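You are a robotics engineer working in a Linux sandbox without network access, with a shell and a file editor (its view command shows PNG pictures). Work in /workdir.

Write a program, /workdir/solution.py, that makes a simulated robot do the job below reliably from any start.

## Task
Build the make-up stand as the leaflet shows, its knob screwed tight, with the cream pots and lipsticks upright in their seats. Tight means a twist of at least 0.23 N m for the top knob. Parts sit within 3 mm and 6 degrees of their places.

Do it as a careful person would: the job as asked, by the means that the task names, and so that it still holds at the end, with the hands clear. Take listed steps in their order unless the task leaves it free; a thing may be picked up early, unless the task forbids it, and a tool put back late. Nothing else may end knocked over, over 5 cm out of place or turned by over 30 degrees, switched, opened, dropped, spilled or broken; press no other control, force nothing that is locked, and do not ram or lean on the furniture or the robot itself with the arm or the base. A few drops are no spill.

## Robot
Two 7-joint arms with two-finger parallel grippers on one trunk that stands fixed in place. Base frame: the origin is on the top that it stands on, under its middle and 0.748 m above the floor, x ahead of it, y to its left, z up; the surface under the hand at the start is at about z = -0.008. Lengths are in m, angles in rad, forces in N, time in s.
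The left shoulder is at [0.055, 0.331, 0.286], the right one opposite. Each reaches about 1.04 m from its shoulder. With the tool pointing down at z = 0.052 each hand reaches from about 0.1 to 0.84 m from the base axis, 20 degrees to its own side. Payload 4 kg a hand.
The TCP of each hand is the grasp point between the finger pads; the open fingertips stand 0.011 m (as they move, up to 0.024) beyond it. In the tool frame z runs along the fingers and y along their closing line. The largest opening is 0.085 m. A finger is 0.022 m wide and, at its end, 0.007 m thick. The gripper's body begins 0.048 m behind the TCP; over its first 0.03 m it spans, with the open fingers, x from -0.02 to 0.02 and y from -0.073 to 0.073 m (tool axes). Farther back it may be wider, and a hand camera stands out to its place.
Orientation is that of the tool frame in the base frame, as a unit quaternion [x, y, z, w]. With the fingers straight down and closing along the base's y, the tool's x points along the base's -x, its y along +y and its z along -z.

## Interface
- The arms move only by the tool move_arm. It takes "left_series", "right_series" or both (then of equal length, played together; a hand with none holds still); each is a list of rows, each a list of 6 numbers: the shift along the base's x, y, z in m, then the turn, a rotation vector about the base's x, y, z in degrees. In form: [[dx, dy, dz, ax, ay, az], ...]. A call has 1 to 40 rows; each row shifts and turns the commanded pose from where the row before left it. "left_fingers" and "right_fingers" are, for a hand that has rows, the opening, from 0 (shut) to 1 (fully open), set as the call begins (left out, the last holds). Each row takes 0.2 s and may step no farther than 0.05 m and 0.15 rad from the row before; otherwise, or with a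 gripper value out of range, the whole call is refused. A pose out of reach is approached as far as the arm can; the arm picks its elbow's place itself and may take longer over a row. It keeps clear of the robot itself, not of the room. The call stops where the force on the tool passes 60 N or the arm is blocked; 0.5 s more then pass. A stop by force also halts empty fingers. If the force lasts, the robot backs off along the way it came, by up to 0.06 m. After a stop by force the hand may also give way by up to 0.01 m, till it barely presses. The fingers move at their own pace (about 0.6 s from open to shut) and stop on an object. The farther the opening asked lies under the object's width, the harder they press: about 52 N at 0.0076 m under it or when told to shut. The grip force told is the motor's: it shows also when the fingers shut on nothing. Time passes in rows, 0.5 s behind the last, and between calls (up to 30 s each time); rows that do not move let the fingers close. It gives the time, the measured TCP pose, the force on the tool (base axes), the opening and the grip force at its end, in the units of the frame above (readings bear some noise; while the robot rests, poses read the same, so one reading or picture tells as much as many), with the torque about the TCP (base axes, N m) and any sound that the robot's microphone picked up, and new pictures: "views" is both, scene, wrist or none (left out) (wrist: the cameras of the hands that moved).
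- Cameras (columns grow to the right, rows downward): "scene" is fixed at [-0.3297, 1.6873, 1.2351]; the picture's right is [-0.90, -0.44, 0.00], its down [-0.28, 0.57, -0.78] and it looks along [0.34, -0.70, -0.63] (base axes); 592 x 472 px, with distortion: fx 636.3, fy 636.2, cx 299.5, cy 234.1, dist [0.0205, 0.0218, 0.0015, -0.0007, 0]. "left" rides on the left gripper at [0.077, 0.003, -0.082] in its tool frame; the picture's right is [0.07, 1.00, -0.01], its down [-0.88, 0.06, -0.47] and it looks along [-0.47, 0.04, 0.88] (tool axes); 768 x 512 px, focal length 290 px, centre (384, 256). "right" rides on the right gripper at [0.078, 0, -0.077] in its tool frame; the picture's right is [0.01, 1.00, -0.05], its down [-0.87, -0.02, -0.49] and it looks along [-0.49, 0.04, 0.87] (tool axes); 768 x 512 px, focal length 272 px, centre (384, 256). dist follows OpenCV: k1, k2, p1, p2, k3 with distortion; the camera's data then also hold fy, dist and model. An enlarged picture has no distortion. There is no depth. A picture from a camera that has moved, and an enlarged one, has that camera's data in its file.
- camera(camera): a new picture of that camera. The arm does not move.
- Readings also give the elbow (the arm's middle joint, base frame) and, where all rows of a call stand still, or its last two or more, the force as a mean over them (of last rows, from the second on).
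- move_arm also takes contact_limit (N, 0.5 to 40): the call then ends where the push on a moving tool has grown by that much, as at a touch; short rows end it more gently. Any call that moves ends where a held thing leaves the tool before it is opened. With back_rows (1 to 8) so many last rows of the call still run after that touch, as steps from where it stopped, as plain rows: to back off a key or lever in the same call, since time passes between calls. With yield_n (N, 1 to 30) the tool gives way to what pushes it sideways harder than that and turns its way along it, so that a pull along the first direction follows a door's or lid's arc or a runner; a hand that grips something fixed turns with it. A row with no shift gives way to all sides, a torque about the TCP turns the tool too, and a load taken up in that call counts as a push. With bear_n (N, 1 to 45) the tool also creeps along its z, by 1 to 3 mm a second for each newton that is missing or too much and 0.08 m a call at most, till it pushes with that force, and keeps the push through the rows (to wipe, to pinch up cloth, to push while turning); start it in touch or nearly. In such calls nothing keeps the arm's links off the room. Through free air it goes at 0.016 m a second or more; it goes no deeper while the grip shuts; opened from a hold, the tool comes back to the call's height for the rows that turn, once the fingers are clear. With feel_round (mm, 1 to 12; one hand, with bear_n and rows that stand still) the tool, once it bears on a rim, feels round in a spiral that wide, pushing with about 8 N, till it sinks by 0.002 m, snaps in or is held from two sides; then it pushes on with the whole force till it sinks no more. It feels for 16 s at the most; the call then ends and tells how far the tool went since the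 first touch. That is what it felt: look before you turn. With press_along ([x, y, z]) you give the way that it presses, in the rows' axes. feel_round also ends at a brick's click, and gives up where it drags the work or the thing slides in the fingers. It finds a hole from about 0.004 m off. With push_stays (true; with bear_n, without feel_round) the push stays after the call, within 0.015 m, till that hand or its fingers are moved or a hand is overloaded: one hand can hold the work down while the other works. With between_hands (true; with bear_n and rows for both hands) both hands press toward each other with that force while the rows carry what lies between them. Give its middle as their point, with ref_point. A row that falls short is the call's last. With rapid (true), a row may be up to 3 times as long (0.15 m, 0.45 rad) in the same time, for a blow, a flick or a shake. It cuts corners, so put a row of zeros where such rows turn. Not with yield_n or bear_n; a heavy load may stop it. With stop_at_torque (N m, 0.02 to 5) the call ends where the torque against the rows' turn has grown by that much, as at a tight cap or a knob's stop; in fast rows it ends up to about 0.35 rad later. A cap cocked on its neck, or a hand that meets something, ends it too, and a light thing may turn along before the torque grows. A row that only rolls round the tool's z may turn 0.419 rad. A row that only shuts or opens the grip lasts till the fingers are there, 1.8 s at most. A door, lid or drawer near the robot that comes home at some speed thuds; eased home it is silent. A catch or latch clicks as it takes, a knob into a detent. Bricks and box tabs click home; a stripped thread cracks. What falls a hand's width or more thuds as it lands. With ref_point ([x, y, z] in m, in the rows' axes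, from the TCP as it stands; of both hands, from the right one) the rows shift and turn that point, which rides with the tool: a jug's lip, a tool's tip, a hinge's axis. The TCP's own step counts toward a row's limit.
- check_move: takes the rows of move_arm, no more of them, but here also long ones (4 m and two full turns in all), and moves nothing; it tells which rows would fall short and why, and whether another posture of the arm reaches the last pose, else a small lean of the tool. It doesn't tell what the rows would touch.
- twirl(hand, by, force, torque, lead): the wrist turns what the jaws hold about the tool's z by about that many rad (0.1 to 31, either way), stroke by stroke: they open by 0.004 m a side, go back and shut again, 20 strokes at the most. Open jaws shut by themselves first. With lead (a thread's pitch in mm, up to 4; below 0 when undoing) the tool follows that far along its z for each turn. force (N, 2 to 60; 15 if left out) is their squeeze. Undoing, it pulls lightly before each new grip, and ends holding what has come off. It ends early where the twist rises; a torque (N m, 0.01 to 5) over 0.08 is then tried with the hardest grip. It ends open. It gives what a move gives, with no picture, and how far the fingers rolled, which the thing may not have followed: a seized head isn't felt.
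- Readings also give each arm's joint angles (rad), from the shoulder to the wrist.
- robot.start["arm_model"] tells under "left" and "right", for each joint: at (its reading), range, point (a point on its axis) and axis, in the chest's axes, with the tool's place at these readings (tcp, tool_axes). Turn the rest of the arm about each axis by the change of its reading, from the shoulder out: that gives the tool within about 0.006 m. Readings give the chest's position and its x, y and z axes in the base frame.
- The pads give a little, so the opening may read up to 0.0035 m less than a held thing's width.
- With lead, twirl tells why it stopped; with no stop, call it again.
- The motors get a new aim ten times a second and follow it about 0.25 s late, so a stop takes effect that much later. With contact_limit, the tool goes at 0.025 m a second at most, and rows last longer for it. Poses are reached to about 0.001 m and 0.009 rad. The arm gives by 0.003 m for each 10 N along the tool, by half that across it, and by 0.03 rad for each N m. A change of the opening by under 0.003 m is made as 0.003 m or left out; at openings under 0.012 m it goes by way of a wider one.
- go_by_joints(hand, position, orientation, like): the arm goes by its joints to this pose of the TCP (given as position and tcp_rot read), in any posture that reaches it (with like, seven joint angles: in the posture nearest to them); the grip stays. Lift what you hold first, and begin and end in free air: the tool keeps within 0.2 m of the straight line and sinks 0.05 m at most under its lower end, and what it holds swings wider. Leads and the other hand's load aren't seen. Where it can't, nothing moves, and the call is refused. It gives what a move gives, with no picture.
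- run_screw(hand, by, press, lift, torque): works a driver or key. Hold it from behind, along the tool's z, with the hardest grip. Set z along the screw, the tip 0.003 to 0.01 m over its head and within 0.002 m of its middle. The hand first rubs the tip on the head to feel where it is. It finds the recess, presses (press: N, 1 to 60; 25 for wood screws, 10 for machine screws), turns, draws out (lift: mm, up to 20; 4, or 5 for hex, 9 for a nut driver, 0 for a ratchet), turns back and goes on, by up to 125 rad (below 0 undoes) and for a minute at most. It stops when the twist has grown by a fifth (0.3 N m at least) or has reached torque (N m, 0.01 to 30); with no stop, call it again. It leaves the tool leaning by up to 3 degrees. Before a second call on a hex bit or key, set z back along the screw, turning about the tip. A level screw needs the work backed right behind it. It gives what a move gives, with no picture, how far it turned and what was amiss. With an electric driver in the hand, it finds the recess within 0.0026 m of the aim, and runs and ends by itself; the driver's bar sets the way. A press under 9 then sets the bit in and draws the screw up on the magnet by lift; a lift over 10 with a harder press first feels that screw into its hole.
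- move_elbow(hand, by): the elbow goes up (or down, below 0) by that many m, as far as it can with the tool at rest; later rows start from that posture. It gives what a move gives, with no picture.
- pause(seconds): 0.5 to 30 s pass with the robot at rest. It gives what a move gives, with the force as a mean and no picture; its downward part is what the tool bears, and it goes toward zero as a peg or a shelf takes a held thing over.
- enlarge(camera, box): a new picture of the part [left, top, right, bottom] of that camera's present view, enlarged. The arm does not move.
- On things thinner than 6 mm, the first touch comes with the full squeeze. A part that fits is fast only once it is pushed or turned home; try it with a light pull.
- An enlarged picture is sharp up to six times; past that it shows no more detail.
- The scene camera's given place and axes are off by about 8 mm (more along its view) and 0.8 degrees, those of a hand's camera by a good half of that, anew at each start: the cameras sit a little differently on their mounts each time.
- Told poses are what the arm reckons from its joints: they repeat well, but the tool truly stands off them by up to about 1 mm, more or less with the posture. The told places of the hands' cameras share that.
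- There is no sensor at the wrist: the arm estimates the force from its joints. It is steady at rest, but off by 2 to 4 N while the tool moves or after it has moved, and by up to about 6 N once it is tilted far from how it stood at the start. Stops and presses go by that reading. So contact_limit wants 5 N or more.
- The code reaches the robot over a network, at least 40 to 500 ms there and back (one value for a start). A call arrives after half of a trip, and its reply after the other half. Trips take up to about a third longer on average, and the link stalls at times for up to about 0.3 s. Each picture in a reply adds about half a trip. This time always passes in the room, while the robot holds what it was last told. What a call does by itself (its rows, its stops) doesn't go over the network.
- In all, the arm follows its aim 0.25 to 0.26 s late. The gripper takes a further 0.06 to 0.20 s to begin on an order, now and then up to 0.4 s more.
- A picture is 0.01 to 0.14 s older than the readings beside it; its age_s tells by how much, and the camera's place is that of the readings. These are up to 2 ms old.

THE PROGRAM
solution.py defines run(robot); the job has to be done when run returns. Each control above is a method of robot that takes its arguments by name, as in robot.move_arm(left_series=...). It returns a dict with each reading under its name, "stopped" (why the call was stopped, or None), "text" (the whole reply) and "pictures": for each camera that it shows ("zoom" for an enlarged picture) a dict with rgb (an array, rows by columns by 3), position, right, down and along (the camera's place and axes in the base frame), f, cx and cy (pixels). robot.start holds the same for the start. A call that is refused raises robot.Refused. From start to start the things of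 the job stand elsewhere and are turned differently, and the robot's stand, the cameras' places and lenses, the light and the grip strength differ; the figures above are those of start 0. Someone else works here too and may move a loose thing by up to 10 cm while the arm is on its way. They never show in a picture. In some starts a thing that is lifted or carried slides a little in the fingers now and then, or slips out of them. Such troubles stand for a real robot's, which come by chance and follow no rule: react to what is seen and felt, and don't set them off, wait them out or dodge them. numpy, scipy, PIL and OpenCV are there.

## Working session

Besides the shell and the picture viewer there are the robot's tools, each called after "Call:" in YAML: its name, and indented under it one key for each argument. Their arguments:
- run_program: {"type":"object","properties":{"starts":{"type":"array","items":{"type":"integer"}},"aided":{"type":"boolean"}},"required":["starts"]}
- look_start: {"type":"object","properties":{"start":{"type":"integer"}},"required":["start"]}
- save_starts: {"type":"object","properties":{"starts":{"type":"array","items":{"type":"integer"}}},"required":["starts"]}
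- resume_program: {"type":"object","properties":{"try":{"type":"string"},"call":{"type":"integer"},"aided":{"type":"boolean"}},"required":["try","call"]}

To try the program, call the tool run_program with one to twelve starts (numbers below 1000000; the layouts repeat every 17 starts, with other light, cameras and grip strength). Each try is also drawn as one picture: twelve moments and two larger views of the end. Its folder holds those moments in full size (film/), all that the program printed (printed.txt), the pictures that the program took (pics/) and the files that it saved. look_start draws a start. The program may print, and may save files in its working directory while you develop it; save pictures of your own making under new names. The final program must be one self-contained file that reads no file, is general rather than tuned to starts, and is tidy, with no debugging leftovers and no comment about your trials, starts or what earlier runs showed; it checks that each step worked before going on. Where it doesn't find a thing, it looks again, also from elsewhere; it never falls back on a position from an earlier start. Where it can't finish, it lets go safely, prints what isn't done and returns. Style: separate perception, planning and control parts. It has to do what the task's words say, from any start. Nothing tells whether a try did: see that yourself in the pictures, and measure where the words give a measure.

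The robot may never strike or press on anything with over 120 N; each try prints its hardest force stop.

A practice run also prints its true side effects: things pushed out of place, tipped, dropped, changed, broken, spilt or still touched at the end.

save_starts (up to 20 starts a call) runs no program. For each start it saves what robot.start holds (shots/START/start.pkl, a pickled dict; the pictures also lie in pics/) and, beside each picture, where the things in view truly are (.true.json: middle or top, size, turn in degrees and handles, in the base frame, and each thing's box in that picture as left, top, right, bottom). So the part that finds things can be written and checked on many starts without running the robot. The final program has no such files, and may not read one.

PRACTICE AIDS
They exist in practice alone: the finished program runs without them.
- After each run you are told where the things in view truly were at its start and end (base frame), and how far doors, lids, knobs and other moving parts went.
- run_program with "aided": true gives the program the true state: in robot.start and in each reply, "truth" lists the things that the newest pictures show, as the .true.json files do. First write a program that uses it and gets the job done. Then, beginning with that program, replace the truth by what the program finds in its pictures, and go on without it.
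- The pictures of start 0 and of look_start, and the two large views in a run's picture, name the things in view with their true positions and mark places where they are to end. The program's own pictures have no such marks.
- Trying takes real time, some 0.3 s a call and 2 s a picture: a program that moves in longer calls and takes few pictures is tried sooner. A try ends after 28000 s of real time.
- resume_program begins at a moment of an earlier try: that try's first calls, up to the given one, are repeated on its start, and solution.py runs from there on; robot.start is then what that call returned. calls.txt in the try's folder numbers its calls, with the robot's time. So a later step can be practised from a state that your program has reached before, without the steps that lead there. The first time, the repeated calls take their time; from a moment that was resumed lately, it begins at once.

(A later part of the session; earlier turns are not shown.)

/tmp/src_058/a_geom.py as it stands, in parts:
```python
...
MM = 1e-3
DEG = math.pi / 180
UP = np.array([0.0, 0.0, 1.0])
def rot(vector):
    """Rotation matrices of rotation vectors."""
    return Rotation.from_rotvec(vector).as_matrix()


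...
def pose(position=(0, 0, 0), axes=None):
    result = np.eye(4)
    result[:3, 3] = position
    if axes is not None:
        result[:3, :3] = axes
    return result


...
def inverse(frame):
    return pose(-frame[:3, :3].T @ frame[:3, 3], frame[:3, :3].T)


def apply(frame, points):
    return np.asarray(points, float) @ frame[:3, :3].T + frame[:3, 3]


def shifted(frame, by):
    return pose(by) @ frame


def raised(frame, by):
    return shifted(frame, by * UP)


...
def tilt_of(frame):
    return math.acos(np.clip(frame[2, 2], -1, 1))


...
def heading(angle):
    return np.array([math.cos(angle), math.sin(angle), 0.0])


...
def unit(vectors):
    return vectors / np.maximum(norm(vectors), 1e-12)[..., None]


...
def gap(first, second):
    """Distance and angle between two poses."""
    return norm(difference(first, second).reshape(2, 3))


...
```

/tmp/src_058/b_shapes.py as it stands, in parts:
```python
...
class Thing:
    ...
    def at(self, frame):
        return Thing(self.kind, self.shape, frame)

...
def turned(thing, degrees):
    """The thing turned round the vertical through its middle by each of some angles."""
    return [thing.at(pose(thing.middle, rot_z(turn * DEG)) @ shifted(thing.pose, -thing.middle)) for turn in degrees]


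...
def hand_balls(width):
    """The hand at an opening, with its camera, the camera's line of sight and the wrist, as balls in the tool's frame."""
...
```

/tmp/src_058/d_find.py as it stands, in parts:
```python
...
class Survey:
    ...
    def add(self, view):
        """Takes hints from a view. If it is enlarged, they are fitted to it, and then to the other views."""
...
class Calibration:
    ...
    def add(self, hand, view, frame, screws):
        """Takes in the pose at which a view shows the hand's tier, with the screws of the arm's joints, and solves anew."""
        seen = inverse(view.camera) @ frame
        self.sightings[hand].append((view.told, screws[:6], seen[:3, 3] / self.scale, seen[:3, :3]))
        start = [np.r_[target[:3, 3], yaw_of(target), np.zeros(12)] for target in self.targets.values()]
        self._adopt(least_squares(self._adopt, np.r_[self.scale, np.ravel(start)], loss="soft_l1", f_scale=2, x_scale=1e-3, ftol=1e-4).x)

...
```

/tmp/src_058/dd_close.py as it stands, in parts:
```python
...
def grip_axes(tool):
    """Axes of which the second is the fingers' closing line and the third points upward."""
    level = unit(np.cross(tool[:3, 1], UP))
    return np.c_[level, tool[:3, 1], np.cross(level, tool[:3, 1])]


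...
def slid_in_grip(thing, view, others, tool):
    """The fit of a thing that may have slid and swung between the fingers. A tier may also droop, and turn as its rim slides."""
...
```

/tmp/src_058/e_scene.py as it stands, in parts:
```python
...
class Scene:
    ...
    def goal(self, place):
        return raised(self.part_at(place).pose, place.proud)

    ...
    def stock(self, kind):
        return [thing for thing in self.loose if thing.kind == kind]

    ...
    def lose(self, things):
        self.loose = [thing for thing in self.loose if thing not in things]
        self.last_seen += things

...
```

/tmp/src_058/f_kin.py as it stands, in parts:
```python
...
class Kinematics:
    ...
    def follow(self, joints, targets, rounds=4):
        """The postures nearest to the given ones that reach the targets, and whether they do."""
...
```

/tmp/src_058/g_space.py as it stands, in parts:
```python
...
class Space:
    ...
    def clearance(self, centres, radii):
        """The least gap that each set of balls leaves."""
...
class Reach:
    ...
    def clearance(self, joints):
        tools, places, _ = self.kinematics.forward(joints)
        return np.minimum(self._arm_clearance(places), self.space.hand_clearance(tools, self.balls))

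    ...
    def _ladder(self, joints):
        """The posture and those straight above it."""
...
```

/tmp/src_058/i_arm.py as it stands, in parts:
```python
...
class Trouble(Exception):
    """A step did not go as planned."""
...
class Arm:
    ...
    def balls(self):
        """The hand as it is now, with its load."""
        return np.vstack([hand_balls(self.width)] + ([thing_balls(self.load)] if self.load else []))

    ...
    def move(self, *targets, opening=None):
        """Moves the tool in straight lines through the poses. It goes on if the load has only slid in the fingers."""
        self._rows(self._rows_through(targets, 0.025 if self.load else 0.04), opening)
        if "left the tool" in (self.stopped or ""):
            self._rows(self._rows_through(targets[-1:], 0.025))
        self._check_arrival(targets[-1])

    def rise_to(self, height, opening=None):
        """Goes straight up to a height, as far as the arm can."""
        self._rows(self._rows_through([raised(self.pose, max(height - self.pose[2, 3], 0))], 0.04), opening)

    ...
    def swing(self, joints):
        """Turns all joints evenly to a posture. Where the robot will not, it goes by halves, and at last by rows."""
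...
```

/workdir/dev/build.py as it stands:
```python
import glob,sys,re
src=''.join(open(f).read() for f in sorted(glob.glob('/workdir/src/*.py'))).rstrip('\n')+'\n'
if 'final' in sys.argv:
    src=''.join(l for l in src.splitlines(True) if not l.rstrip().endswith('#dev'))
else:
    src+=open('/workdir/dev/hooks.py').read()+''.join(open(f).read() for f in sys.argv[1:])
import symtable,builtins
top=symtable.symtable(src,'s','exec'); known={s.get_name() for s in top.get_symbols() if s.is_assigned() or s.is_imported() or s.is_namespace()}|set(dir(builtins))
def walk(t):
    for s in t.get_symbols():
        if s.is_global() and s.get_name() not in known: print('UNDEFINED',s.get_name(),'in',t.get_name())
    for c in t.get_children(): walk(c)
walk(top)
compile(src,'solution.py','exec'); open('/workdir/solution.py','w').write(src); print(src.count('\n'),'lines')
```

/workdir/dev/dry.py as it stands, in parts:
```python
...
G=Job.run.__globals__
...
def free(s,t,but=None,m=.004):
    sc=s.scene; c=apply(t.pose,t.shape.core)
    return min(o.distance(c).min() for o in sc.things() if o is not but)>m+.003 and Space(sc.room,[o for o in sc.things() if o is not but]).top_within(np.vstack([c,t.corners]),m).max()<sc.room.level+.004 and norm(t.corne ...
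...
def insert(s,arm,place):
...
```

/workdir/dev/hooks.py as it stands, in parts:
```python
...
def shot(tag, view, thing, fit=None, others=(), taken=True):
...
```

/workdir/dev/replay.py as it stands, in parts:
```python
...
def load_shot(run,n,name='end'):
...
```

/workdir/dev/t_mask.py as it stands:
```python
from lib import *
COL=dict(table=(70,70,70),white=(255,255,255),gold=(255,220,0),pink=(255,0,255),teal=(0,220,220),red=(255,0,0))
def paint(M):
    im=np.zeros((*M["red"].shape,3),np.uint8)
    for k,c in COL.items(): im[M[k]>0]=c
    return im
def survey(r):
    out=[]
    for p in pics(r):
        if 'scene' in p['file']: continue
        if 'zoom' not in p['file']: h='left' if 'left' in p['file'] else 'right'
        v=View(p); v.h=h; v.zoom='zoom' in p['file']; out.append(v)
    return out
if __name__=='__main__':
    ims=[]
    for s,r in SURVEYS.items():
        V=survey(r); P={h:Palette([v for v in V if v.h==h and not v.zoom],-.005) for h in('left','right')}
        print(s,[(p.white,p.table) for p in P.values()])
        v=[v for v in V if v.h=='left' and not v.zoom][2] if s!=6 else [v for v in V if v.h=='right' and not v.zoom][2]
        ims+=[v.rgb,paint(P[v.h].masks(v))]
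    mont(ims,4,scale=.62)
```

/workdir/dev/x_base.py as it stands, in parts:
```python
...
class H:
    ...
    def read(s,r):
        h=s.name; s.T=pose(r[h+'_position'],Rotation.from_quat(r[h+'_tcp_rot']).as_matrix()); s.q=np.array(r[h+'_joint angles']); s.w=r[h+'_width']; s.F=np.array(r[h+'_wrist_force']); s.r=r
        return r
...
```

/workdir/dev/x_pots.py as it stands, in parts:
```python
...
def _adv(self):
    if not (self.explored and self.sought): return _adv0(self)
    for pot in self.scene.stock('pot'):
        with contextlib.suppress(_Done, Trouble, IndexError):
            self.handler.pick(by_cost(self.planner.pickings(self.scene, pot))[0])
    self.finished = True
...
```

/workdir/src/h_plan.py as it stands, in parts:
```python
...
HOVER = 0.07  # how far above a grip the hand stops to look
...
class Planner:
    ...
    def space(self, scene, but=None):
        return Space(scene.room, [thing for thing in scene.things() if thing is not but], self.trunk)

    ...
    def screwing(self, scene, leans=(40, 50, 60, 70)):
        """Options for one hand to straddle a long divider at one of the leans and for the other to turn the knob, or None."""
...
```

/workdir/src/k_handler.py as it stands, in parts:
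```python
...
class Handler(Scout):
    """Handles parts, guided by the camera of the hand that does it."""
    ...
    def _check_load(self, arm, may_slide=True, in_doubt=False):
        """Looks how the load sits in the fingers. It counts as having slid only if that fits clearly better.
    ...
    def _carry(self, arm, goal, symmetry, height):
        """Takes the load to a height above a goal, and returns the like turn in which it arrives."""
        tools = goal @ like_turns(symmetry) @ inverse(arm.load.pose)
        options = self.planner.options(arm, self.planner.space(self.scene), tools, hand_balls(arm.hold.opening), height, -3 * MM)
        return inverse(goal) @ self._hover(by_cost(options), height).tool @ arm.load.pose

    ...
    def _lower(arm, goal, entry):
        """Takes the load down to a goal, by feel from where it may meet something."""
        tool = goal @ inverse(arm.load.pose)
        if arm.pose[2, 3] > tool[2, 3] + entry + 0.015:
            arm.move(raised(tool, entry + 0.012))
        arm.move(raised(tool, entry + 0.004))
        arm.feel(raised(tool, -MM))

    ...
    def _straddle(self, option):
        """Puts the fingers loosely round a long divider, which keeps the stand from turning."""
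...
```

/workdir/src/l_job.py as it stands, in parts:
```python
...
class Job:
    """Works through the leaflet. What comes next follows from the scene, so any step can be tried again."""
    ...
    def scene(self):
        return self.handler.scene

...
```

```bash
cd /workdir/dev; cat x_drop.py | head -30; cat > /tmp/e.py <<'E'
import sys; sys.path.insert(0,'/workdir/dev'); from ed import sub
sub('dd_close',
("""    axes, turns, doubt, reach = grip_axes(tool), [0], [0.003, 0.0003, 0.003, 0.004, 0.1, 0.004], 2 * MM
    if "tier" in thing.kind:
        turns, doubt, reach = [0, -4, 4, -8, 8], [0.003, 0.001, 0.003, 0.05, 0.1, 0.05], 4 * MM
""","""    axes, starts, doubt, reach = grip_axes(tool), [thing], [0.003, 0.0003, 0.003, 0.004, 0.1, 0.004], 2 * MM
    if "tier" in thing.kind:
        tips = apply(tool, UP * 0.018)
        hinge = unit(np.cross(UP, thing.middle - tips))
        droops = [thing.at(pose(tips, rot(hinge * angle * DEG)) @ pose(-tips) @ thing.pose) for angle in (-4, 4, 8, 12, 16, 20)]
        starts, doubt, reach = turned(thing, [0, -4, 4, -8, 8]) + droops, [0.003, 0.001, 0.003, 0.05, 0.1, 0.05], 4 * MM
"""),
("for start in turned(thing, turns))\n    shot(\"slid\"","for start in starts)\n    shot(\"slid\""))
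sub('k_handler',
("""        arm.move(raised(arm.pose, 0.012), raised(arm.pose, 0.04))
""","""        arm.move(raised(arm.pose, 0.012), raised(arm.pose, 0.04))
        if thing.kind == "large tier":  # its route has to allow for how it droops
            arm.rise_to(arm.pose[2, 3] + 0.03)
            self._check_load(arm)
"""))
E
python /tmp/e.py; sed -n '/^def best_of/,/^def /p;/^def turned/,/^$/p' ../src/*.py; cat > tmp.py <<'E'
from replay import *
import re
from multiprocessing import Pool
def one(a):
    run,kind=a
    L=open(run+'/log.txt',errors='ignore').read().split('\n')
    i=next((i for i,l in enumerate(L) if 'slid %s tier'%kind in l),None)
    if i is None: return ''
    n=int(L[i].split()[3]); q=float(L[i].split()[8]); q0=float(L[i-1].split()[8])
    try: s,v,t,others,fit=load_shot(run,n)
    except Exception as e: return ''
    t0=time.process_time(); f=slid_in_grip(t,v,others,v.screens[0].pose)
    if q0>.7 and gap(f.pose,fit)[0]<3e-4: return ''
    return '%s %s q0 %.2f old %.2f -> q %.2f w %.2f tilt %.1f hub %s cpu %.1f\n'%(run[-11:],kind,q0,q,f.quality,f.weakest,tilt_of(f.pose)/DEG,((f.pose[:3,3]-t.pose[:3,3])*1e3).round(1),time.process_time()-t0)
R=[(r,k) for k in ('large','small') for p in ('04[0-5]','056','059') for r in sorted(glob.glob('/workdir/runs/%s_*'%p)) if os.path.exists(r+'/log.txt')]
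with Pool(2) as p:
    for r in p.map(one,R): sys.stdout.write(r)
E
time python tmp.py
```

```text
_rng = np.random.default_rng(); _todo = Counter(DROPS); _just = [False]
_travel0, _insert0 = Arm.travel, Handler.insert
def _insert(self, arm, place):
    _S['drop'] = _todo[place.kind] > 0 and not _just[0]
    _just[0] = False
    _insert0(self, arm, place)
def _travel(self, route):
    if self.load and _S.get('drop'):
        _S['drop'] = False; _just[0] = True; _todo[self.load.kind] -= 1; f = _rng.uniform(-.15, 1.1)
        if f > 0:
            self.move(self.kinematics.forward(np.array(route[:1]))[0][0]); self.swing(route[0] + min(f, 1) ** 2 * (route[1] - route[0]))
        note('DROPPING', self.load.kind, self.held.middle)
        self._rows([np.r_[_rng.normal(0, .01, 2), 0, _rng.normal(0, .04, 2), 0]] * 3, self.width + .02)
    _travel0(self, route)
Arm.travel, Handler.insert = _travel, _insert
_adv0 = Job._advance
def _adv(self):
    if self.scene and len(self.scene.filled) >= STOP: self.finished = True
    else: _adv0(self)
Job._advance = _adv
def turned(thing, degrees):
    """The thing turned round the vertical through its middle by each of some angles."""
    return [thing.at(pose(thing.middle, rot_z(turn * DEG)) @ shifted(thing.pose, -thing.middle)) for turn in degrees]

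def best_of(fits):
    """The best of some fits, which are made only till one of them is very good."""
    made = []
    for fit in fits:
        made.append(fit)
        if fit.quality > 0.93 and fit.weakest > 0.75:
            break
    return max(made, key=lambda fit: fit.support * (1 + 0.1 * fit.weakest))


def slide(things, view, others, reach, plane=np.eye(3, 2)):
040_start53 large q0 0.37 old 0.82 -> q 0.84 w 0.76 tilt 1.2 hub [-1.9 -0.1 -1.7] cpu 6.0
040_start62 large q0 0.70 old 0.70 -> q 0.70 w 0.64 tilt 1.0 hub [-0.8  0.6 -0.6] cpu 6.0
041_start49 large q0 0.25 old 0.84 -> q 0.84 w 0.72 tilt 1.3 hub [-2.4 -0.4 -2.2] cpu 6.1
041_start52 large q0 0.31 old 0.88 -> q 0.88 w 0.75 tilt 1.1 hub [-1.2  0.6 -2.4] cpu 5.8
042_start64 large q0 0.16 old 0.95 -> q 0.95 w 0.92 tilt 2.0 hub [ 0.7 -3.8 -5.1] cpu 0.6
042_start68 large q0 0.10 old 0.20 -> q 0.80 w 0.65 tilt 8.5 hub [  4.5   2.9 -13.8] cpu 6.4
042_start73 large q0 0.22 old 0.79 -> q 0.79 w 0.68 tilt 1.4 hub [ 1.1  1.2 -2.1] cpu 5.8
043_start68 large q0 0.09 old 0.19 -> q 0.82 w 0.69 tilt 9.0 hub [  4.3   3.5 -14.4] cpu 6.0
043_start70 large q0 0.55 old 0.72 -> q 0.72 w 0.65 tilt 1.3 hub [ 1.2 -0.6 -0.9] cpu 5.4
043_start85 large q0 0.64 old 0.86 -> q 0.86 w 0.73 tilt 0.6 hub [ 0.7  1.1 -0.4] cpu 6.9
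044_start69 large q0 0.65 old 0.91 -> q 0.91 w 0.90 tilt 0.3 hub [-1.5 -0.1 -2.1] cpu 5.5
044_start71 large q0 0.14 old 0.29 -> q 0.67 w 0.58 tilt 4.5 hub [-3.9 -2.2 -7.6] cpu 6.1
045_start68 large q0 0.12 old 0.38 -> q 0.93 w 0.89 tilt 6.8 hub [  2.3   5.  -11.5] cpu 6.8
045_start74 large q0 0.69 old 0.69 -> q 0.70 w 0.66 tilt 0.5 hub [0.8 1.1 0.9] cpu 5.6
045_start81 large q0 0.72 old 0.72 -> q 0.75 w 0.58 tilt 1.0 hub [0.  2.2 1. ] cpu 6.2
045_start85 large q0 0.08 old 0.86 -> q 0.86 w 0.80 tilt 1.7 hub [ 2.4  0.3 -3.3] cpu 6.0
56_start236 large q0 0.13 old 0.15 -> q 0.84 w 0.77 tilt 13.5 hub [ -0.3  -6.9 -26.5] cpu 6.3
56_start241 large q0 0.48 old 0.68 -> q 0.68 w 0.60 tilt 0.9 hub [ 0.5 -1.8 -0.8] cpu 5.8
056_start52 large q0 0.21 old 0.81 -> q 0.81 w 0.64 tilt 1.3 hub [-0.3  3.5 -1.9] cpu 5.3
056_start68 large q0 0.09 old 0.19 -> q 0.79 w 0.61 tilt 7.8 hub [  5.4   3.5 -12.7] cpu 6.0
059_start54 large q0 0.67 old 0.77 -> q 0.77 w 0.58 tilt 0.9 hub [ 1.5 -1.5 -0.8] cpu 5.3
059_start68 large q0 0.08 old 0.22 -> q 0.80 w 0.70 tilt 7.7 hub [  4.5   2.1 -12.9] cpu 6.0
044_start84 small q0 0.39 old 0.77 -> q 0.77 w 0.72 tilt 0.8 hub [-0.6  0.9 -1.7] cpu 5.8
045_start77 small q0 0.68 old 0.85 -> q 0.85 w 0.75 tilt 0.4 hub [1.9 0.4 0.1] cpu 5.8
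045_start85 small q0 0.17 old 0.87 -> q 0.87 w 0.82 tilt 3.1 hub [-0.2  1.2 -1.7] cpu 6.3
059_start64 small q0 0.62 old 0.83 -> q 0.83 w 0.74 tilt 0.7 hub [ 0.3 -0.9 -0.2] cpu 6.5
real	3m31.552s
user	6m13.963s
sys	0m12.835s
```

```bash
cd /workdir/dev; grep -A3 "^def unit" ../src/a_geom.py; cat > tmp.py <<'E'
import dry
from dry import *
_pick=Handler.pick; _adv=Job._advance; _carry=Handler._carry
def pick(s,tr):
    _pick(s,tr)
    if tr.thing.kind=='large tier' and len(s.scene.filled)==1:
        a=tr.arm; t0=a.held; tips=apply(a.pose,UP*.018); h=unit(np.cross(UP,t0.middle-tips)); j=a.joints; pl=s.scene.places[1]
        for d in (0,5,9,14,20):
            a.swing(j); a.load=t0.at(inverse(a.pose)@pose(tips,rot(h*d*DEG))@pose(-tips)@t0.pose)
            try: turn=s._carry(a,s.scene.goal(pl),4,pl.entry+.03); s._lower(a,s.scene.goal(pl)@turn,pl.entry); s.events.append('%d:ok'%d)
            except Trouble as e: s.events.append('%d:NO(%s)'%(d,str(e)[:12]))
        raise SystemError
Handler.pick=pick
def adv(s):
    try: _adv(s)
    except SystemError: s.finished=True
Job._advance=adv
dry.MODE,dry.SEED='plain',2
R=sorted(os.path.dirname(f) for f in glob.glob('/workdir/runs/*/scene.pkl')); R=[r for r in R if int(os.path.basename(r)[:3])>=24]
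R=list({int(r.split('start')[1])%17:r for r in R}.values())
with Pool(2,maxtasksperchild=3) as p:
    for r in p.imap(one,R): sys.stdout.write(r+'\n'); sys.stdout.flush()
E
time python tmp.py
```

```text
def unit(vectors):
    return vectors / np.maximum(norm(vectors), 1e-12)[..., None]


059:64 L13 ok cpu 9 site [ 0.36 -0.03] 15 | foot@[ 0.36 -0.03] 15 0:ok 5:ok 9:ok 14:ok 20:ok
056:236 L15 ok cpu 9 site [ 0.31 -0.06] 81 | foot@[ 0.31 -0.06] 80 down:pot 0:ok 5:ok 9:ok 14:ok 20:ok
045:84 L16 ok cpu 9 site [0.33 0.46] 88 | foot@[0.33 0.46] 88 down:lipst 0:ok 5:ok 9:ok 14:ok 20:ok
059:68 L0 ok cpu 10 site [0.26 0.45] 0 | foot@[0.26 0.45] 0 down:pot 0:ok 5:ok 9:ok 14:ok 20:ok
SITE [ 0.359 -0.029 -0.008] 14.976699529186048 foot [ 0.359 -0.029 -0.008] 14.976699529186048
PICK right large tier [0.456 0.357 0.008] cost 1.4 lean 20
SITE [ 0.258  0.446 -0.009] 0.4247525059553912 foot [ 0.258  0.446 -0.009] 0.4247525059553912
PICK left pot [0.39  0.456 0.01 ] cost 0.3 lean 0
SET DOWN left pot [ 0.43   0.36  -0.009]
PICK left large tier [0.441 0.755 0.006] cost 1.5 lean 10
SITE [ 0.227  0.114 -0.001] 68.76779242243306 foot [ 0.227  0.114 -0.001] 68.76779242243306
PICK left large tier [0.445 0.511 0.015] cost 2.0 lean 20
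SITE [ 0.305 -0.056 -0.008] -98.63359961930729 foot [ 0.305 -0.056 -0.008] -98.63359961930729
PICK left pot [0.243 0.053 0.01 ] cost 0.3 lean 10
SET DOWN left pot [ 0.4    0.09  -0.008]
PICK left large tier [0.522 0.185 0.006] cost 1.3 lean 20
SITE [ 0.333  0.456 -0.007] 87.7419365574893 foot [ 0.333  0.456 -0.007] 87.7419365574893
PICK left lipstick [0.447 0.477 0.028] cost 0.3 lean 0
SET DOWN left lipstick [ 0.43   0.6   -0.007]
PICK left large tier [0.508 0.111 0.007] cost 1.5 lean 10
SITE [ 0.325 -0.04  -0.001] 171.16393745356672 foot [ 0.325 -0.04  -0.001] 171.16393745356672
PICK right sleeve [0.215 0.008 0.039] cost 0.2 lean 0
SET DOWN right sleeve [ 0.19   0.09  -0.001]
PICK right pot [ 0.334 -0.172  0.019] cost 0.5 lean 10
SET DOWN right pot [ 0.52  -0.36  -0.001]
PICK right large tier [0.457 0.283 0.015] cost 1.3 lean 10
056:52 L1 ok cpu 12 site [ 0.32 -0.04] 81 | foot@[ 0.32 -0.04] 82 down:sleev down:pot 0:ok 5:ok 9:ok 14:ok 20:NO(no arm can g)
055:70 L2 ok cpu 9 site [0.23 0.11] 69 | foot@[0.23 0.11] 70 0:ok 5:ok 9:ok 14:ok 20:ok
059:54 L3 ok cpu 10 site [0.26 0.06] 45 | foot@[0.26 0.11] 74 down:foot 0:ok 5:ok 9:ok 14:ok 20:NO(no arm can g)
059:55 L4 ok cpu 7 site [ 0.31 -0.01] 16 | foot@[ 0.31 -0.01] 17 0:ok 5:ok 9:ok 14:ok 20:ok
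055:90 L5 ok cpu 11 site [0.37 0.16] 28 | foot@[0.37 0.16] 28 down:pot 0:ok 5:ok 9:ok 14:ok 20:ok
SITE [ 0.3109355  -0.01330247 -0.00268511] -73.82774735857669 foot [ 0.3109355  -0.01330247 -0.00268511] -73.82774735857669
PICK left large tier [0.47011167 0.30037895 0.01219385] cost 1.2 lean 10
SITE [ 0.37197188  0.15660942 -0.00863788] -152.4921564368043 foot [ 0.37197188  0.15660942 -0.00863788] -152.4921564368043
PICK left pot [0.37283358 0.28025785 0.01047312] cost 0.3 lean 10
SET DOWN left pot [ 0.34        0.36       -0.00863788]
PICK left large tier [0.47668192 0.44195883 0.00644974] cost 1.2 lean 20
SITE [ 0.41133509  0.38765405 -0.00730436] 118.02493634488349 foot [ 0.41133509  0.38765405 -0.00730436] 118.02493634488349
PICK left lipstick [0.56491672 0.43942301 0.02685682] cost 1.0 lean 30
SET DOWN left lipstick [ 0.49        0.54       -0.00730436]
PICK left large tier [0.52804886 0.75146494 0.00692947] cost 1.4 lean 10
056:92 L7 ok cpu 23 site [0.43 0.1 ] 16 | foot@[0.43 0.1 ] 17 down:sleev down:lipst 0:ok 5:ok 9:ok 14:ok 20:ok
059:93 L8 ok cpu 13 site [0.41 0.39] 28 | foot@[0.41 0.39] 29 down:lipst 0:ok 5:ok 9:ok 14:ok 20:ok
055:77 L9 ok cpu 6 site [0.33 0.12] 32 | foot@[0.33 0.12] 32 0:ok 5:ok 9:ok 14:ok 20:ok
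040:61 L10 ok cpu 8 site [0.29 0.12] 15 | foot@[0.29 0.12] 15 0:ok 5:ok 9:ok 14:ok 20:ok
site fails at knob 0.0 1
site [ 0.26        0.06       -0.00909079] 0.0 inf
site [ 0.26        0.06       -0.00909079] 0.7853981633974484 2.8
SITE [ 0.26        0.06       -0.00909079] 45.00000000000001 foot [ 0.2637276   0.11085928 -0.00909079] -15.688720415018455
PICK left foot [0.2637276  0.11085928 0.08071102] cost 1.1 lean 10
SET DOWN left foot [ 0.26        0.06       -0.00909079]
PICK left large tier [0.48859265 0.36483958 0.00707031] cost 1.4 lean 20
site fails at long divider 0.7 3
site [ 0.4         0.08       -0.00578091] 0.0 inf
site fails at pot 0.7 3
site [ 0.4         0.08       -0.00578091] 0.7853981633974484 inf
site fails at long divider 0.7 3
site [ 0.34        0.38       -0.00578091] 0.0 inf
site fails at pot 0.7 3
site [ 0.34        0.38       -0.00578091] 0.7853981633974484 inf
SITE [ 0.43149208  0.09986829 -0.00578091] -74.46661281069704 foot [ 0.43149208  0.09986829 -0.00578091] -74.46661281069704
PICK left sleeve [0.52529989 0.03112844 0.03205301] cost 0.3 lean 10
SET DOWN left sleeve [ 0.37       -0.06       -0.00578091]
PICK left lipstick [0.53806022 0.09082194 0.03053966] cost 0.3 lean 10
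SET DOWN left lipstick [ 0.43       -0.12       -0.00578091]
PICK left large tier [0.51945053 0.31147112 0.00935268] cost 1.1 lean 20
SITE [ 0.29082231  0.11546478 -0.00674428] -75.48386765095367 foot [ 0.29082231  0.11546478 -0.00674428] -75.48386765095367
PICK left large tier [0.5500824  0.44152539 0.00776016] cost 1.4 lean 10
040:62 L11 ok cpu 7 site [ 0.29 -0.04] 64 | foot@[ 0.29 -0.04] 63 0:ok 5:ok 9:ok 14:ok 20:ok
059:63 L12 ok cpu 7 site [ 0.24 -0.01] 8 | foot@[ 0.24 -0.01] 9 0:ok 5:ok 9:ok 14:ok 20:ok
059:65 L14 ok cpu 6 site [ 0.26 -0.14] 77 | foot@[ 0.26 -0.14] 78 0:ok 5:ok 9:ok 14:ok 20:ok
SITE [ 0.32897387  0.12224928 -0.01040053] -58.367838097156195 foot [ 0.32897387  0.12224928 -0.01040053] -58.367838097156195
PICK right large tier [0.47524735 0.32209484 0.00366834] cost 1.5 lean 10
SITE [ 0.28918424 -0.0352608  -0.00786214] -115.84164172763882 foot [ 0.28918424 -0.0352608  -0.00786214] -115.84164172763882
PICK right large tier [0.47657686 0.20670297 0.00667071] cost 1.4 lean 20
SITE [ 0.25560826 -0.13763395 -0.00237596] 167.01658364711412 foot [ 0.25560826 -0.13763395 -0.00237596] 167.01658364711412
PICK right large tier [ 0.49570648 -0.49323752  0.01150743] cost 1.5 lean 10
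045:74 L6 ok cpu 7 site [ 0.31 -0.16] 29 | foot@[ 0.31 -0.16] 30 0:ok 5:ok 9:ok 14:ok 20:ok
real	1m24.090s
user	2m41.371s
sys	0m1.331s
```

```bash
cd /workdir; echo "MOST=40; DROPS={}; STOP=2" > /tmp/cfg.py; python dev/build.py /tmp/cfg.py dev/x_job.py dev/x_drop.py
```

```text
3075 lines
```

Call:
run_program:
  starts: [68,236,71,64,85]
  aided: true

```text
start 68: the program ran to its end; ended at 412 s after 204 calls; force stops 0; side effects: none; picture: runs/060_start68/film.png
truly, at the start (base frame, m): stand foot middle [0.258, 0.445, 0.075], turned 0.0 degrees; large tier middle [0.442, 0.755, 0.007], turned -90.0 degrees; small tier middle [0.427, 0.135, 0.007], turned -77.0 degrees; square sleeve middle [0.501, 0.382, 0.029], turned -155.0 degrees; long divider middle [0.217, 0.785, 0.018], turned 39.0 degrees; long divider middle [0.24, 0.757, 0.018], turned 39.0 degrees; long divider middle [0.262, 0.729, 0.018], turned 39.0 degrees; long divider middle [0.285, 0.701, 0.018], turned 39.0 degrees; short divider middle [0.214, 0.273, 0.014], turned 28.0 degrees; short divider middle [0.231, 0.241, 0.014], turned 28.0 degrees; short divider middle [0.247, 0.209, 0.014], turned 28.0 degrees; short divider middle [0.264, 0.177, 0.014], turned 28.0 degrees; cream pot middle [0.193, 0.078, 0.011], turned -130.0 degrees; lipstick middle [0.129, 0.453, 0.028], turned 154.0 degrees; cream pot middle [0.101, 0.532, 0.011], turned 108.0 degrees; lipstick middle [0.129, 0.273, 0.028], turned -145.0 degrees
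truly, at the end (base frame, m): stand foot middle [0.258, 0.445, 0.075], turned 0.0 degrees; large tier middle [0.258, 0.446, 0.025], turned -89.0 degrees; small tier middle [0.427, 0.135, 0.007], turned -77.0 degrees; square sleeve middle [0.501, 0.382, 0.029], turned -155.0 degrees; long divider middle [0.217, 0.785, 0.018], turned 39.0 degrees; long divider middle [0.24, 0.757, 0.018], turned 39.0 degrees; long divider middle [0.262, 0.729, 0.018], turned 39.0 degrees; long divider middle [0.285, 0.701, 0.018], turned 39.0 degrees; short divider middle [0.214, 0.273, 0.014], turned 28.0 degrees; short divider middle [0.231, 0.241, 0.014], turned 28.0 degrees; short divider middle [0.247, 0.209, 0.014], turned 28.0 degrees; short divider middle [0.264, 0.177, 0.014], turned 28.0 degrees; cream pot middle [0.193, 0.078, 0.011], turned -130.0 degrees; lipstick middle [0.129, 0.453, 0.028], turned 154.0 degrees; cream pot middle [0.101, 0.532, 0.011], turned 108.0 degrees; lipstick middle [0.129, 0.273, 0.028], turned -145.0 degrees
t 412 cpu 115 rss 401

start 236: the program ran to its end; ended at 297 s after 179 calls; force stops 0; side effects: none; picture: runs/060_start236/film.png
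truly, at the start (base frame, m): stand foot middle [0.306, -0.056, 0.071], turned -100.0 degrees; large tier middle [0.522, 0.184, 0.007], turned -106.0 degrees; small tier middle [0.389, -0.406, 0.007], turned -132.0 degrees; square sleeve middle [0.397, -0.278, 0.028], turned 171.0 degrees; long divider middle [0.207, -0.278, 0.017], turned -165.0 degrees; long divider middle [0.198, -0.245, 0.017], turned -165.0 degrees; long divider middle [0.368, 0.252, 0.017], turned -13.0 degrees; long divider middle [0.34, 0.154, 0.017], turned -12.0 degrees; short divider middle [0.189, -0.212, 0.013], turned 15.0 degrees; short divider middle [0.355, 0.221, 0.013], turned 168.0 degrees; short divider middle [0.216, -0.311, 0.013], turned -165.0 degrees; short divider middle [0.337, 0.19, 0.013], turned -12.0 degrees; cream pot middle [0.231, 0.159, 0.011], turned -24.0 degrees; lipstick middle [0.132, -0.182, 0.027], turned 107.0 degrees; cream pot middle [0.107, 0.123, 0.011], turned 172.0 degrees; lipstick middle [0.266, -0.387, 0.027], turned -8.0 degrees
truly, at the end (base frame, m): stand foot middle [0.306, -0.056, 0.071], turned -100.0 degrees; large tier middle [0.306, -0.056, 0.024], turned 170.0 degrees; small tier middle [0.389, -0.406, 0.007], turned -132.0 degrees; square sleeve middle [0.397, -0.278, 0.028], turned 171.0 degrees; long divider middle [0.207, -0.278, 0.017], turned -165.0 degrees; long divider middle [0.198, -0.245, 0.017], turned -165.0 degrees; long divider middle [0.368, 0.252, 0.017], turned -13.0 degrees; long divider middle [0.34, 0.154, 0.017], turned -12.0 degrees; short divider middle [0.189, -0.212, 0.013], turned 15.0 degrees; short divider middle [0.355, 0.221, 0.013], turned 168.0 degrees; short divider middle [0.216, -0.311, 0.013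], turned -165.0 degrees; short divider middle [0.337, 0.19, 0.013], turned -12.0 degrees; cream pot middle [0.231, 0.159, 0.011], turned -24.0 degrees; lipstick middle [0.132, -0.182, 0.027], turned 107.0 degrees; cream pot middle [0.107, 0.123, 0.011], turned 172.0 degrees; lipstick middle [0.266, -0.387, 0.027], turned -8.0 degrees
t 297 cpu 66 rss 362

start 71: the program ran to its end; ended at 335 s after 154 calls; force stops 0; side effects: none; picture: runs/060_start71/film.png
truly, at the start (base frame, m): stand foot middle [0.264, 0.111, 0.081], turned -16.0 degrees; large tier middle [0.489, 0.365, 0.008], turned -94.0 degrees; small tier middle [0.453, -0.255, 0.008], turned 160.0 degrees; square sleeve middle [0.25, -0.072, 0.032], turned -90.0 degrees; long divider middle [0.264, 0.36, 0.019], turned 15.0 degrees; long divider middle [0.274, 0.322, 0.019], turned 15.0 degrees; long divider middle [0.284, 0.285, 0.019], turned 15.0 degrees; long divider middle [0.293, 0.247, 0.019], turned 15.0 degrees; short divider middle [0.25, -0.156, 0.015], turned 18.0 degrees; short divider middle [0.253, -0.196, 0.015], turned 18.0 degrees; short divider middle [0.274, -0.23, 0.015], turned 18.0 degrees; short divider middle [0.286, -0.267, 0.015], turned 18.0 degrees; cream pot middle [0.468, 0.176, 0.012], turned -96.0 degrees; lipstick middle [0.35, -0.036, 0.03], turned -159.0 degrees; cream pot middle [0.154, 0.305, 0.012], turned -91.0 degrees; lipstick middle [0.409, 0.011, 0.03], turned -59.0 degrees
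truly, at the end (base frame, m): stand foot middle [0.26, 0.059, 0.081], turned -45.0 degrees; large tier middle [0.26, 0.059, 0.027], turned -135.0 degrees; small tier middle [0.453, -0.255, 0.008], turned 160.0 degrees; long divider middle [0.264, 0.36, 0.019], turned 15.0 degrees; long divider middle [0.274, 0.322, 0.019], turned 15.0 degrees; long divider middle [0.284, 0.285, 0.019], turned 15.0 degrees; long divider middle [0.293, 0.247, 0.019], turned 15.0 degrees; short divider middle [0.274, -0.23, 0.015], turned 18.0 degrees; short divider middle [0.286, -0.267, 0.015], turned 18.0 degrees; cream pot middle [0.468, 0.176, 0.012], turned -96.0 degrees; lipstick middle [0.35, -0.036, 0.03], turned -159.0 degrees; cream pot middle [0.154, 0.305, 0.012], turned -91.0 degrees; lipstick middle [0.409, 0.011, 0.03], turned -59.0 degrees; cream pot middle [0.243, 0.439, 0.012], turned -140.0 degrees; lipstick middle [0.301, -0.075, 0.03], turned -52.0 degrees; cream pot middle [0.143, -0.201, 0.012], turned 120.0 degrees
t 335 cpu 88 rss 347

start 64: the program ran to its end; ended at 239 s after 119 calls; force stops 0; side effects: none; picture: runs/060_start64/film.png
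truly, at the start (base frame, m): stand foot middle [0.358, -0.029, 0.082], turned 15.0 degrees; large tier middle [0.456, 0.356, 0.009], turned -83.0 degrees; small tier middle [0.387, -0.25, 0.009], turned -74.0 degrees; square sleeve middle [0.501, -0.096, 0.033], turned 119.0 degrees; long divider middle [0.211, 0.426, 0.02], turned -5.0 degrees; long divider middle [0.207, 0.388, 0.02], turned -5.0 degrees; long divider middle [0.204, 0.349, 0.02], turned -5.0 degrees; long divider middle [0.201, 0.311, 0.02], turned -5.0 degrees; short divider middle [0.211, -0.116, 0.016], turned 6.0 degrees; short divider middle [0.215, -0.154, 0.016], turned 6.0 degrees; short divider middle [0.216, -0.194, 0.016], turned 6.0 degrees; short divider middle [0.223, -0.231, 0.016], turned 6.0 degrees; cream pot middle [0.321, 0.175, 0.013], turned 58.0 degrees; lipstick middle [0.201, 0.023, 0.031], turned -28.0 degrees; cream pot middle [0.218, 0.231, 0.013], turned 106.0 degrees; lipstick middle [0.212, 0.065, 0.031], turned -76.0 degrees
truly, at the end (base frame, m): stand foot middle [0.358, -0.029, 0.082], turned 15.0 degrees; large tier middle [0.357, -0.029, 0.028], turned -166.0 degrees; small tier middle [0.387, -0.25, 0.009], turned -74.0 degrees; square sleeve middle [0.501, -0.096, 0.033], turned 119.0 degrees; long divider middle [0.211, 0.426, 0.02], turned -5.0 degrees; long divider middle [0.207, 0.388, 0.02], turned -5.0 degrees; long divider middle [0.204, 0.349, 0.02], turned -5.0 degrees; long divider middle [0.201, 0.311, 0.02], turned -5.0 degrees; short divider middle [0.211, -0.116, 0.016], turned 6.0 degrees; short divider middle [0.215, -0.154, 0.016], turned 6.0 degrees; short divider middle [0.216, -0.194, 0.016], turned 6.0 degrees; short divider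 middle [0.223, -0.231, 0.016], turned 6.0 degrees; cream pot middle [0.321, 0.175, 0.013], turned 58.0 degrees; lipstick middle [0.201, 0.023, 0.031], turned -28.0 degrees; cream pot middle [0.218, 0.231, 0.013], turned 106.0 degrees; lipstick middle [0.212, 0.065, 0.031], turned -76.0 degrees
t 239 cpu 63 rss 339

start 85: the program ran to its end; ended at 410 s after 175 calls; force stops 0; side effects: none; picture: runs/060_start85/film.png
truly, at the start (base frame, m): stand foot middle [0.258, 0.445, 0.075], turned 0.0 degrees; large tier middle [0.441, 0.755, 0.007], turned -90.0 degrees; small tier middle [0.427, 0.136, 0.007], turned -77.0 degrees; square sleeve middle [0.501, 0.382, 0.029], turned -155.0 degrees; long divider middle [0.217, 0.785, 0.018], turned 39.0 degrees; long divider middle [0.239, 0.757, 0.018], turned 39.0 degrees; long divider middle [0.262, 0.729, 0.018], turned 39.0 degrees; long divider middle [0.285, 0.701, 0.018], turned 39.0 degrees; short divider middle [0.214, 0.273, 0.014], turned 28.0 degrees; short divider middle [0.231, 0.241, 0.014], turned 28.0 degrees; short divider middle [0.247, 0.209, 0.014], turned 28.0 degrees; short divider middle [0.264, 0.177, 0.014], turned 28.0 degrees; cream pot middle [0.193, 0.078, 0.011], turned -130.0 degrees; lipstick middle [0.129, 0.453, 0.028], turned 154.0 degrees; cream pot middle [0.101, 0.532, 0.011], turned 108.0 degrees; lipstick middle [0.129, 0.273, 0.028], turned -145.0 degrees
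truly, at the end (base frame, m): stand foot middle [0.258, 0.445, 0.075], turned 0.0 degrees; large tier middle [0.258, 0.445, 0.025], turned -180.0 degrees; small tier middle [0.427, 0.136, 0.007], turned -77.0 degrees; square sleeve middle [0.501, 0.382, 0.029], turned -155.0 degrees; long divider middle [0.217, 0.785, 0.018], turned 39.0 degrees; long divider middle [0.239, 0.757, 0.018], turned 39.0 degrees; long divider middle [0.262, 0.729, 0.018], turned 39.0 degrees; long divider middle [0.285, 0.701, 0.018], turned 39.0 degrees; short divider middle [0.214, 0.273, 0.014], turned 28.0 degrees; short divider middle [0.231, 0.241, 0.014], turned 28.0 degrees; short divider middle [0.247, 0.209, 0.014], turned 28.0 degrees; short divider middle [0.264, 0.177, 0.014], turned 28.0 degrees; cream pot middle [0.193, 0.078, 0.011], turned -130.0 degrees; lipstick middle [0.129, 0.453, 0.028], turned 154.0 degrees; cream pot middle [0.101, 0.532, 0.011], turned 108.0 degrees; lipstick middle [0.129, 0.273, 0.028], turned -145.0 degrees
t 409 cpu 147 rss 443
```

```bash
cd /workdir; for d in runs/060_*; do echo "== $d"; sed -n '/PICK .* large tier/,$p' $d/log.txt | grep -av "   \. \|find large\|stand post\|SLID\|left large" | cut -c1-7,14-110 | sed 's/  */ /g' | head -16; done
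```

```text
== runs/060_start236
 248.5 PICK right large tier [0.521 0.184 0.006] cost 1.5 lean 20
 263.0 FIT 025 held large tier q 0.09 w 0.08 n 858 [-0. -0.2 0. 0.8 0.2 0.1]
 263.0 FIT 026 slid large tier q 0.83 w 0.70 n 971 [ -2.6 0. -13.1 -7.3 3.7 1.7]
 263.0 INSERT right large tier 1
 277.6 FIT 027 held large tier q 0.11 w 0.08 n 968 [ 0.1 0. 0.3 -0. 0.3 -0.5]
 277.6 FIT 028 slid large tier q 0.73 w 0.64 n 1083 [ -2.4 -2.1 -12. 2.4 4.4 0.1]
 285.3 FIT 029 stand foot q 0.93 w 0.79 n 402 [-0.3 -0. 0.3 0.1 0.1 -0. ]
 295.1 FIT 031 held large tier q 0.69 w 0.60 n 986 [ 0.4 0.3 1. -0.2 -0.6 0.2]
 295.1 DOWN large tier 0 0 off [ 0.1 -0.1 1.6 -0.3 -0.6 -0. ]
 297.3 LEFT large tier off [0. 0.2 0.9 0.1 0.1 0. ]
 297.3 END True
== runs/060_start64
 201.8 FIT 021 held large tier q 0.86 w 0.74 n 964 [-0.3 -0.3 -0.6 -0. 0.2 -0.1]
 201.8 FIT 022 slid large tier q 0.86 w 0.74 n 964 [-0.3 -0.3 -0.6 0. 0.2 -0.1]
 216.4 FIT 023 held large tier q 0.86 w 0.72 n 976 [-0.1 -0.1 -1.2 0.4 0.5 -0. ]
 216.4 FIT 024 slid large tier q 0.86 w 0.73 n 976 [-0.1 -0.1 -1.2 0.4 0.4 0. ]
 224.8 FIT 025 stand foot q 0.94 w 0.89 n 467 [-0.2 -0.2 0.3 0.1 0.1 0. ]
 236.7 FIT 027 held large tier q 0.90 w 0.77 n 843 [ 0.5 0.1 0.8 -0.5 -0.4 0.2]
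 236.7 DOWN large tier 0 0 off [-0.2 0.1 1.4 -0.5 -0.4 -0.2]
 239.0 LEFT large tier off [-0.4 0.5 0.9 -0. 0. -0.3]
 239.0 END True
== runs/060_start68
 372.6 FIT 027 held large tier q 0.09 w 0.07 n 934 [ 0.3 0.6 -0.1 -0.1 0.6 -0.4]
 372.6 FIT 028 slid large tier q 0.90 w 0.79 n 1056 [ 0.5 -2.6 -13.3 -0.6 -7.7 1.3]
 387.4 FIT 029 held large tier q 0.75 w 0.67 n 1067 [ 0.1 -0.1 -1. -0.3 -0.7 0.1]
 387.4 FIT 030 slid large tier q 0.75 w 0.70 n 1070 [ 0.1 -0.1 -1. -0.3 -0.7 0.1]
 396.5 FIT 031 stand foot q 0.94 w 0.84 n 447 [-0.2 0. 0.2 0.1 -0. 0. ]
 408.9 FIT 033 held large tier q 0.83 w 0.72 n 957 [-0.1 -0.2 0.9 0.5 0.5 -0. ]
 408.9 DOWN large tier 0 0 off [-0.2 0.6 2.2 0.5 0.6 0.1]
 411.7 LEFT large tier off [-0.3 0.6 1.2 0.3 -0. 0.1]
 411.7 END True
== runs/060_start71
 294.8 FIT 025 held large tier q 0.12 w 0.11 n 915 [ 0.9 -0. -0.1 0.2 0.4 -0.5]
 294.8 FIT 026 slid large tier q 0.65 w 0.57 n 957 [ 0.4 -4.1 -6.2 -0.9 3.4 -2. ]
 310.3 FIT 027 held large tier q 0.36 w 0.32 n 955 [-0.5 -1.3 -0.5 -0.5 0.1 -0.8]
 310.3 FIT 028 slid large tier q 0.67 w 0.57 n 963 [-0.3 0.2 -2.2 0.4 0.9 -0.1]
 319.1 FIT 029 stand foot q 0.94 w 0.85 n 505 [ 0.3 -0.1 0.2 -0.1 -0. 0. ]
 331.9 FIT 031 held large tier q 0.61 w 0.44 n 887 [ 0.5 -0. 1.7 -0.4 -0.5 -0. ]
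 331.9 DOWN large tier 0 0 off [ 0.5 -0.4 1.6 -0.3 -0.5 -0.1]
 334.8 LEFT large tier off [ 0.2 -0.4 0.9 -0.1 -0. 0. ]
 334.8 END True
== runs/060_start85
 376.8 FIT 025 held large tier q 0.90 w 0.86 n 1151 [-1.7 0. -0.9 -0.1 -0. -0.7]
 385.3 FIT 026 held large tier q 0.90 w 0.88 n 1143 [ 0.3 0.1 0.2 0.1 -0.3 0.1]
 389.0 FIT 027 stand foot q 0.95 w 0.88 n 446 [-0.2 -0.2 0.5 -0. 0.1 0. ]
 404.2 FIT 029 held large tier q 0.90 w 0.87 n 1085 [-0.2 0.2 0.6 0. 0.3 -0.2]
 404.2 DOWN large tier 0 0 off [-0.3 -0.2 1.8 -0.2 0.6 -0.3]
 408.6 LEFT large tier off [-0.3 -0.4 1.2 -0. -0.1 -0.4]
 408.6 END True
```

```bash
cd /workdir/dev
cat > late.py <<'E'
import dry
from dry import *
G['note']=lambda *a:None if not VERB[0] else sys.stdout.write(' '.join(map(str,a))+'\n')
_pick=Handler.pick; _begin=Job._begin_stand
def moved(s,o):
    for k in range(300):
        t=o.at(shifted(o.pose,heading(s.rng.uniform(0,7))*s.rng.uniform(.05,.1)))
        if free(s,t,o,.012): return t
def pick(s,tr):
    o=tr.thing; done=vars(s).setdefault('done',set())
    if 'divider' not in o.kind and o.kind!='foot' and o.kind not in done and s.rng.random()<.5 and (t:=moved(s,o)):
        done.add(o.kind); s.scene.lose([o]); s.lying.append(t); raise Trouble('m:'+o.kind[:5])
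    _pick(s,tr)
Handler.pick=pick
def begin(J):
    s=J.handler; s.n=getattr(s,'n',0)+1; o=s.scene.stock('foot')[0]
    if s.n==2 and dry.SEED%2 and (t:=moved(s,o)): o.pose=t.pose; s.events.append('m:foot%s'%t.pose[:2,3].round(2))
    _begin(J)
Job._begin_stand=begin
def go(a):
    dry.MODE,dry.SEED='plain',a[1]; return '%d '%a[1]+one(a[0])
R=sorted(os.path.dirname(f) for f in glob.glob('/workdir/runs/*/scene.pkl')); R=[r for r in R if int(os.path.basename(r)[:3])>=24]
R=list({int(r.split('start')[1])%17:r for r in R}.values())
if ':' in sys.argv[1]: VERB[0]=True; sys.stdout.write(go(('/workdir/runs/'+sys.argv[1].replace(':','_start'),int(sys.argv[2])))+'\n'); sys.exit()
VERB[0]=False
with Pool(2,maxtasksperchild=3) as p:
    for r in p.imap(go,[(r,k) for k in map(int,sys.argv[1:]) for r in R]): sys.stdout.write(r+'\n'); sys.stdout.flush()
E
python late.py 1 2 3 5 > /tmp/late.txt 2>&1; grep -c " ok " /tmp/late.txt; grep -v " ok " /tmp/late.txt | cut -c1-400
```

```text
Still running in the background as job /tmp/bash_jobs.1000/78ca908d3315 (pid 2126).
```

```bash
cat /tmp/bash_jobs.1000/78ca908d3315/stdout; grep " ok " /tmp/late.txt | grep -E "![^m]" | sed 's/!m:[a-z ]*\.//g' | cut -c1-260
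```

```text
66
3 045:84 L16 FAIL cpu 47 site [0.27 0.49] 89 | foot@[0.33 0.46] 88 !m:lipst. m:foot[0.27 0.49] !m:pot. turn-90*2 !m:sleev. !no arm can get to where it is needed.*20 Not done: 4 x lipstick
3 056:52 L1 FAIL cpu 62 site [0.3 0. ] 42 | foot@[ 0.32 -0.04] 82 down:sleev down:pot m:foot[ 0.41 -0.04] down:foot !m:pot. !m:sleev. !m:knob. steep !no screwing. steep !no screwing. steep !no screwing. steep !no screwing. steep !no screwing. steep !no screwing. steep !no screwing. steep !no screwing. steep !no screwing. steep !no screwing. steep !no screwing. steep !no screwing. steep !no screwin
```

```bash
cd /workdir/dev; (python late.py 045:84 3 2>&1 | cut -c1-150 | grep -v "^site" | awk '!s[$0]++' | tail -22 | head -14) > /tmp/a.txt & python late.py 056:52 3 2>&1 | cut -c1-150 | awk '!s[$0]++' | grep -E "SITE|site|Try|knob" | tail -14; wait; cat /tmp/a.txt
```

```text
site [ 0.3    0.    -0.001] 0.0 inf
site [ 0.3    0.    -0.001] 0.7853981633974484 2.8
SITE [ 0.3    0.    -0.001] 45.00000000000001 foot [ 0.41  -0.037 -0.001] 171.66695433859726
Trying again: m:pot.
Trying again: m:sleev.
Trying again: m:knob.
TROUBLE m:knob
PICK right knob [ 0.081 -0.123  0.017] cost 1.0 lean 20
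INSERT right knob 16
DOWN knob 0 0 off [-0.  0. -1.  0. -0.  0.]
LEFT knob off [ 0.  0.  0.  0. -0.  0.]
Trying again: no screwing.
Not done: 4 x lipstick, tightening the knob
3 056:52 L1 FAIL cpu 65 site [0.3 0. ] 42 | foot@[ 0.32 -0.04] 82 down:sleev down:pot m:foot[ 0.41 -0.04] down:foot !m:pot. !m:sleev. !m:knob. steep !
LEFT short divider off [ 0.  0.  0. -0. -0.  0.]
PICK left short divider [0.296 0.169 0.013] cost 1.8 lean 30
INSERT left short divider 13
DOWN short divider 0 0 off [-0.  0. -1. -0. -0. -0.]
LEFT short divider off [ 0.  0.  0. -0.  0. -0.]
PICK left short divider [0.3   0.203 0.013] cost 1.9 lean 20
INSERT left short divider 14
DOWN short divider 0 0 off [-0. -0. -1.  0.  0. -0.]
LEFT short divider off [0. 0. 0. 0. 0. 0.]
PICK left short divider [0.31  0.273 0.013] cost 2.2 lean 20
INSERT left short divider 12
DOWN short divider 0 0 off [-0. -0. -1. -0.  0.  0.]
LEFT short divider off [ 0.  0.  0. -0.  0.  0.]
PICK left knob [0.147 0.613 0.009] cost 0.4 lean 10
```

```bash
cd /workdir/dev; cat > tmp.py <<'E'
import sys; sys.argv=['x','045:84','3']
import dry
from dry import *
_t=Handler.tighten
def tighten(s,place):
    w=lambda *a: sys.stderr.write(' '.join(map(str,a))+'\n')
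    h,t=s.planner.screwing(s.scene); w('hold',h.arm.name,h.cost,h.joints,180-tilt_of(h.tool)/DEG,h.tool[:3,3],'turn',t.arm.name,t.cost,t.joints,t.tool[:3,3])
    try: s._straddle(h); w('straddled')
    except Trouble as e: w('straddle',e); os._exit(0)
    a=t.arm; R=s.planner.reach(a,s.planner.space(s.scene),np.vstack([a.balls(),hand_balls(.04)]),h.arm.joints)
    j=a.kinematics.follow([t.joints],raised(t.tool,HOVER)[None],6)[0][0]
    w('at',a.joints,a.pose[:3,3],'clear here',R.clearance(a.joints[None]),'there',R.clearance(j[None]),'ladders',len(R._ladder(a.joints)),len(R._ladder(j)),R.clearance(np.array(R._ladder(j))))
    os._exit(0)
Handler.tighten=tighten
exec(open('late.py').read())
E
python tmp.py >/dev/null
```

```text
hold right 0.003172132837790045 [ 1.132  0.991 -0.     1.755  0.582 -0.698 -0.247] 59.999999999999986 [0.265 0.397 0.054] turn left 0.24828106516727416 [-0.676  0.083  0.002  2.24  -0.     0.819 -0.089] [0.267 0.495 0.181]
straddled
at [-1.049 -0.068  0.003  1.448  0.     1.762  0.005] [0.2   0.573 0.456] clear here [0.08] there [0.054] ladders 2 7 [0.054 0.08  0.08  0.08  0.08  0.08  0.08 ]
```

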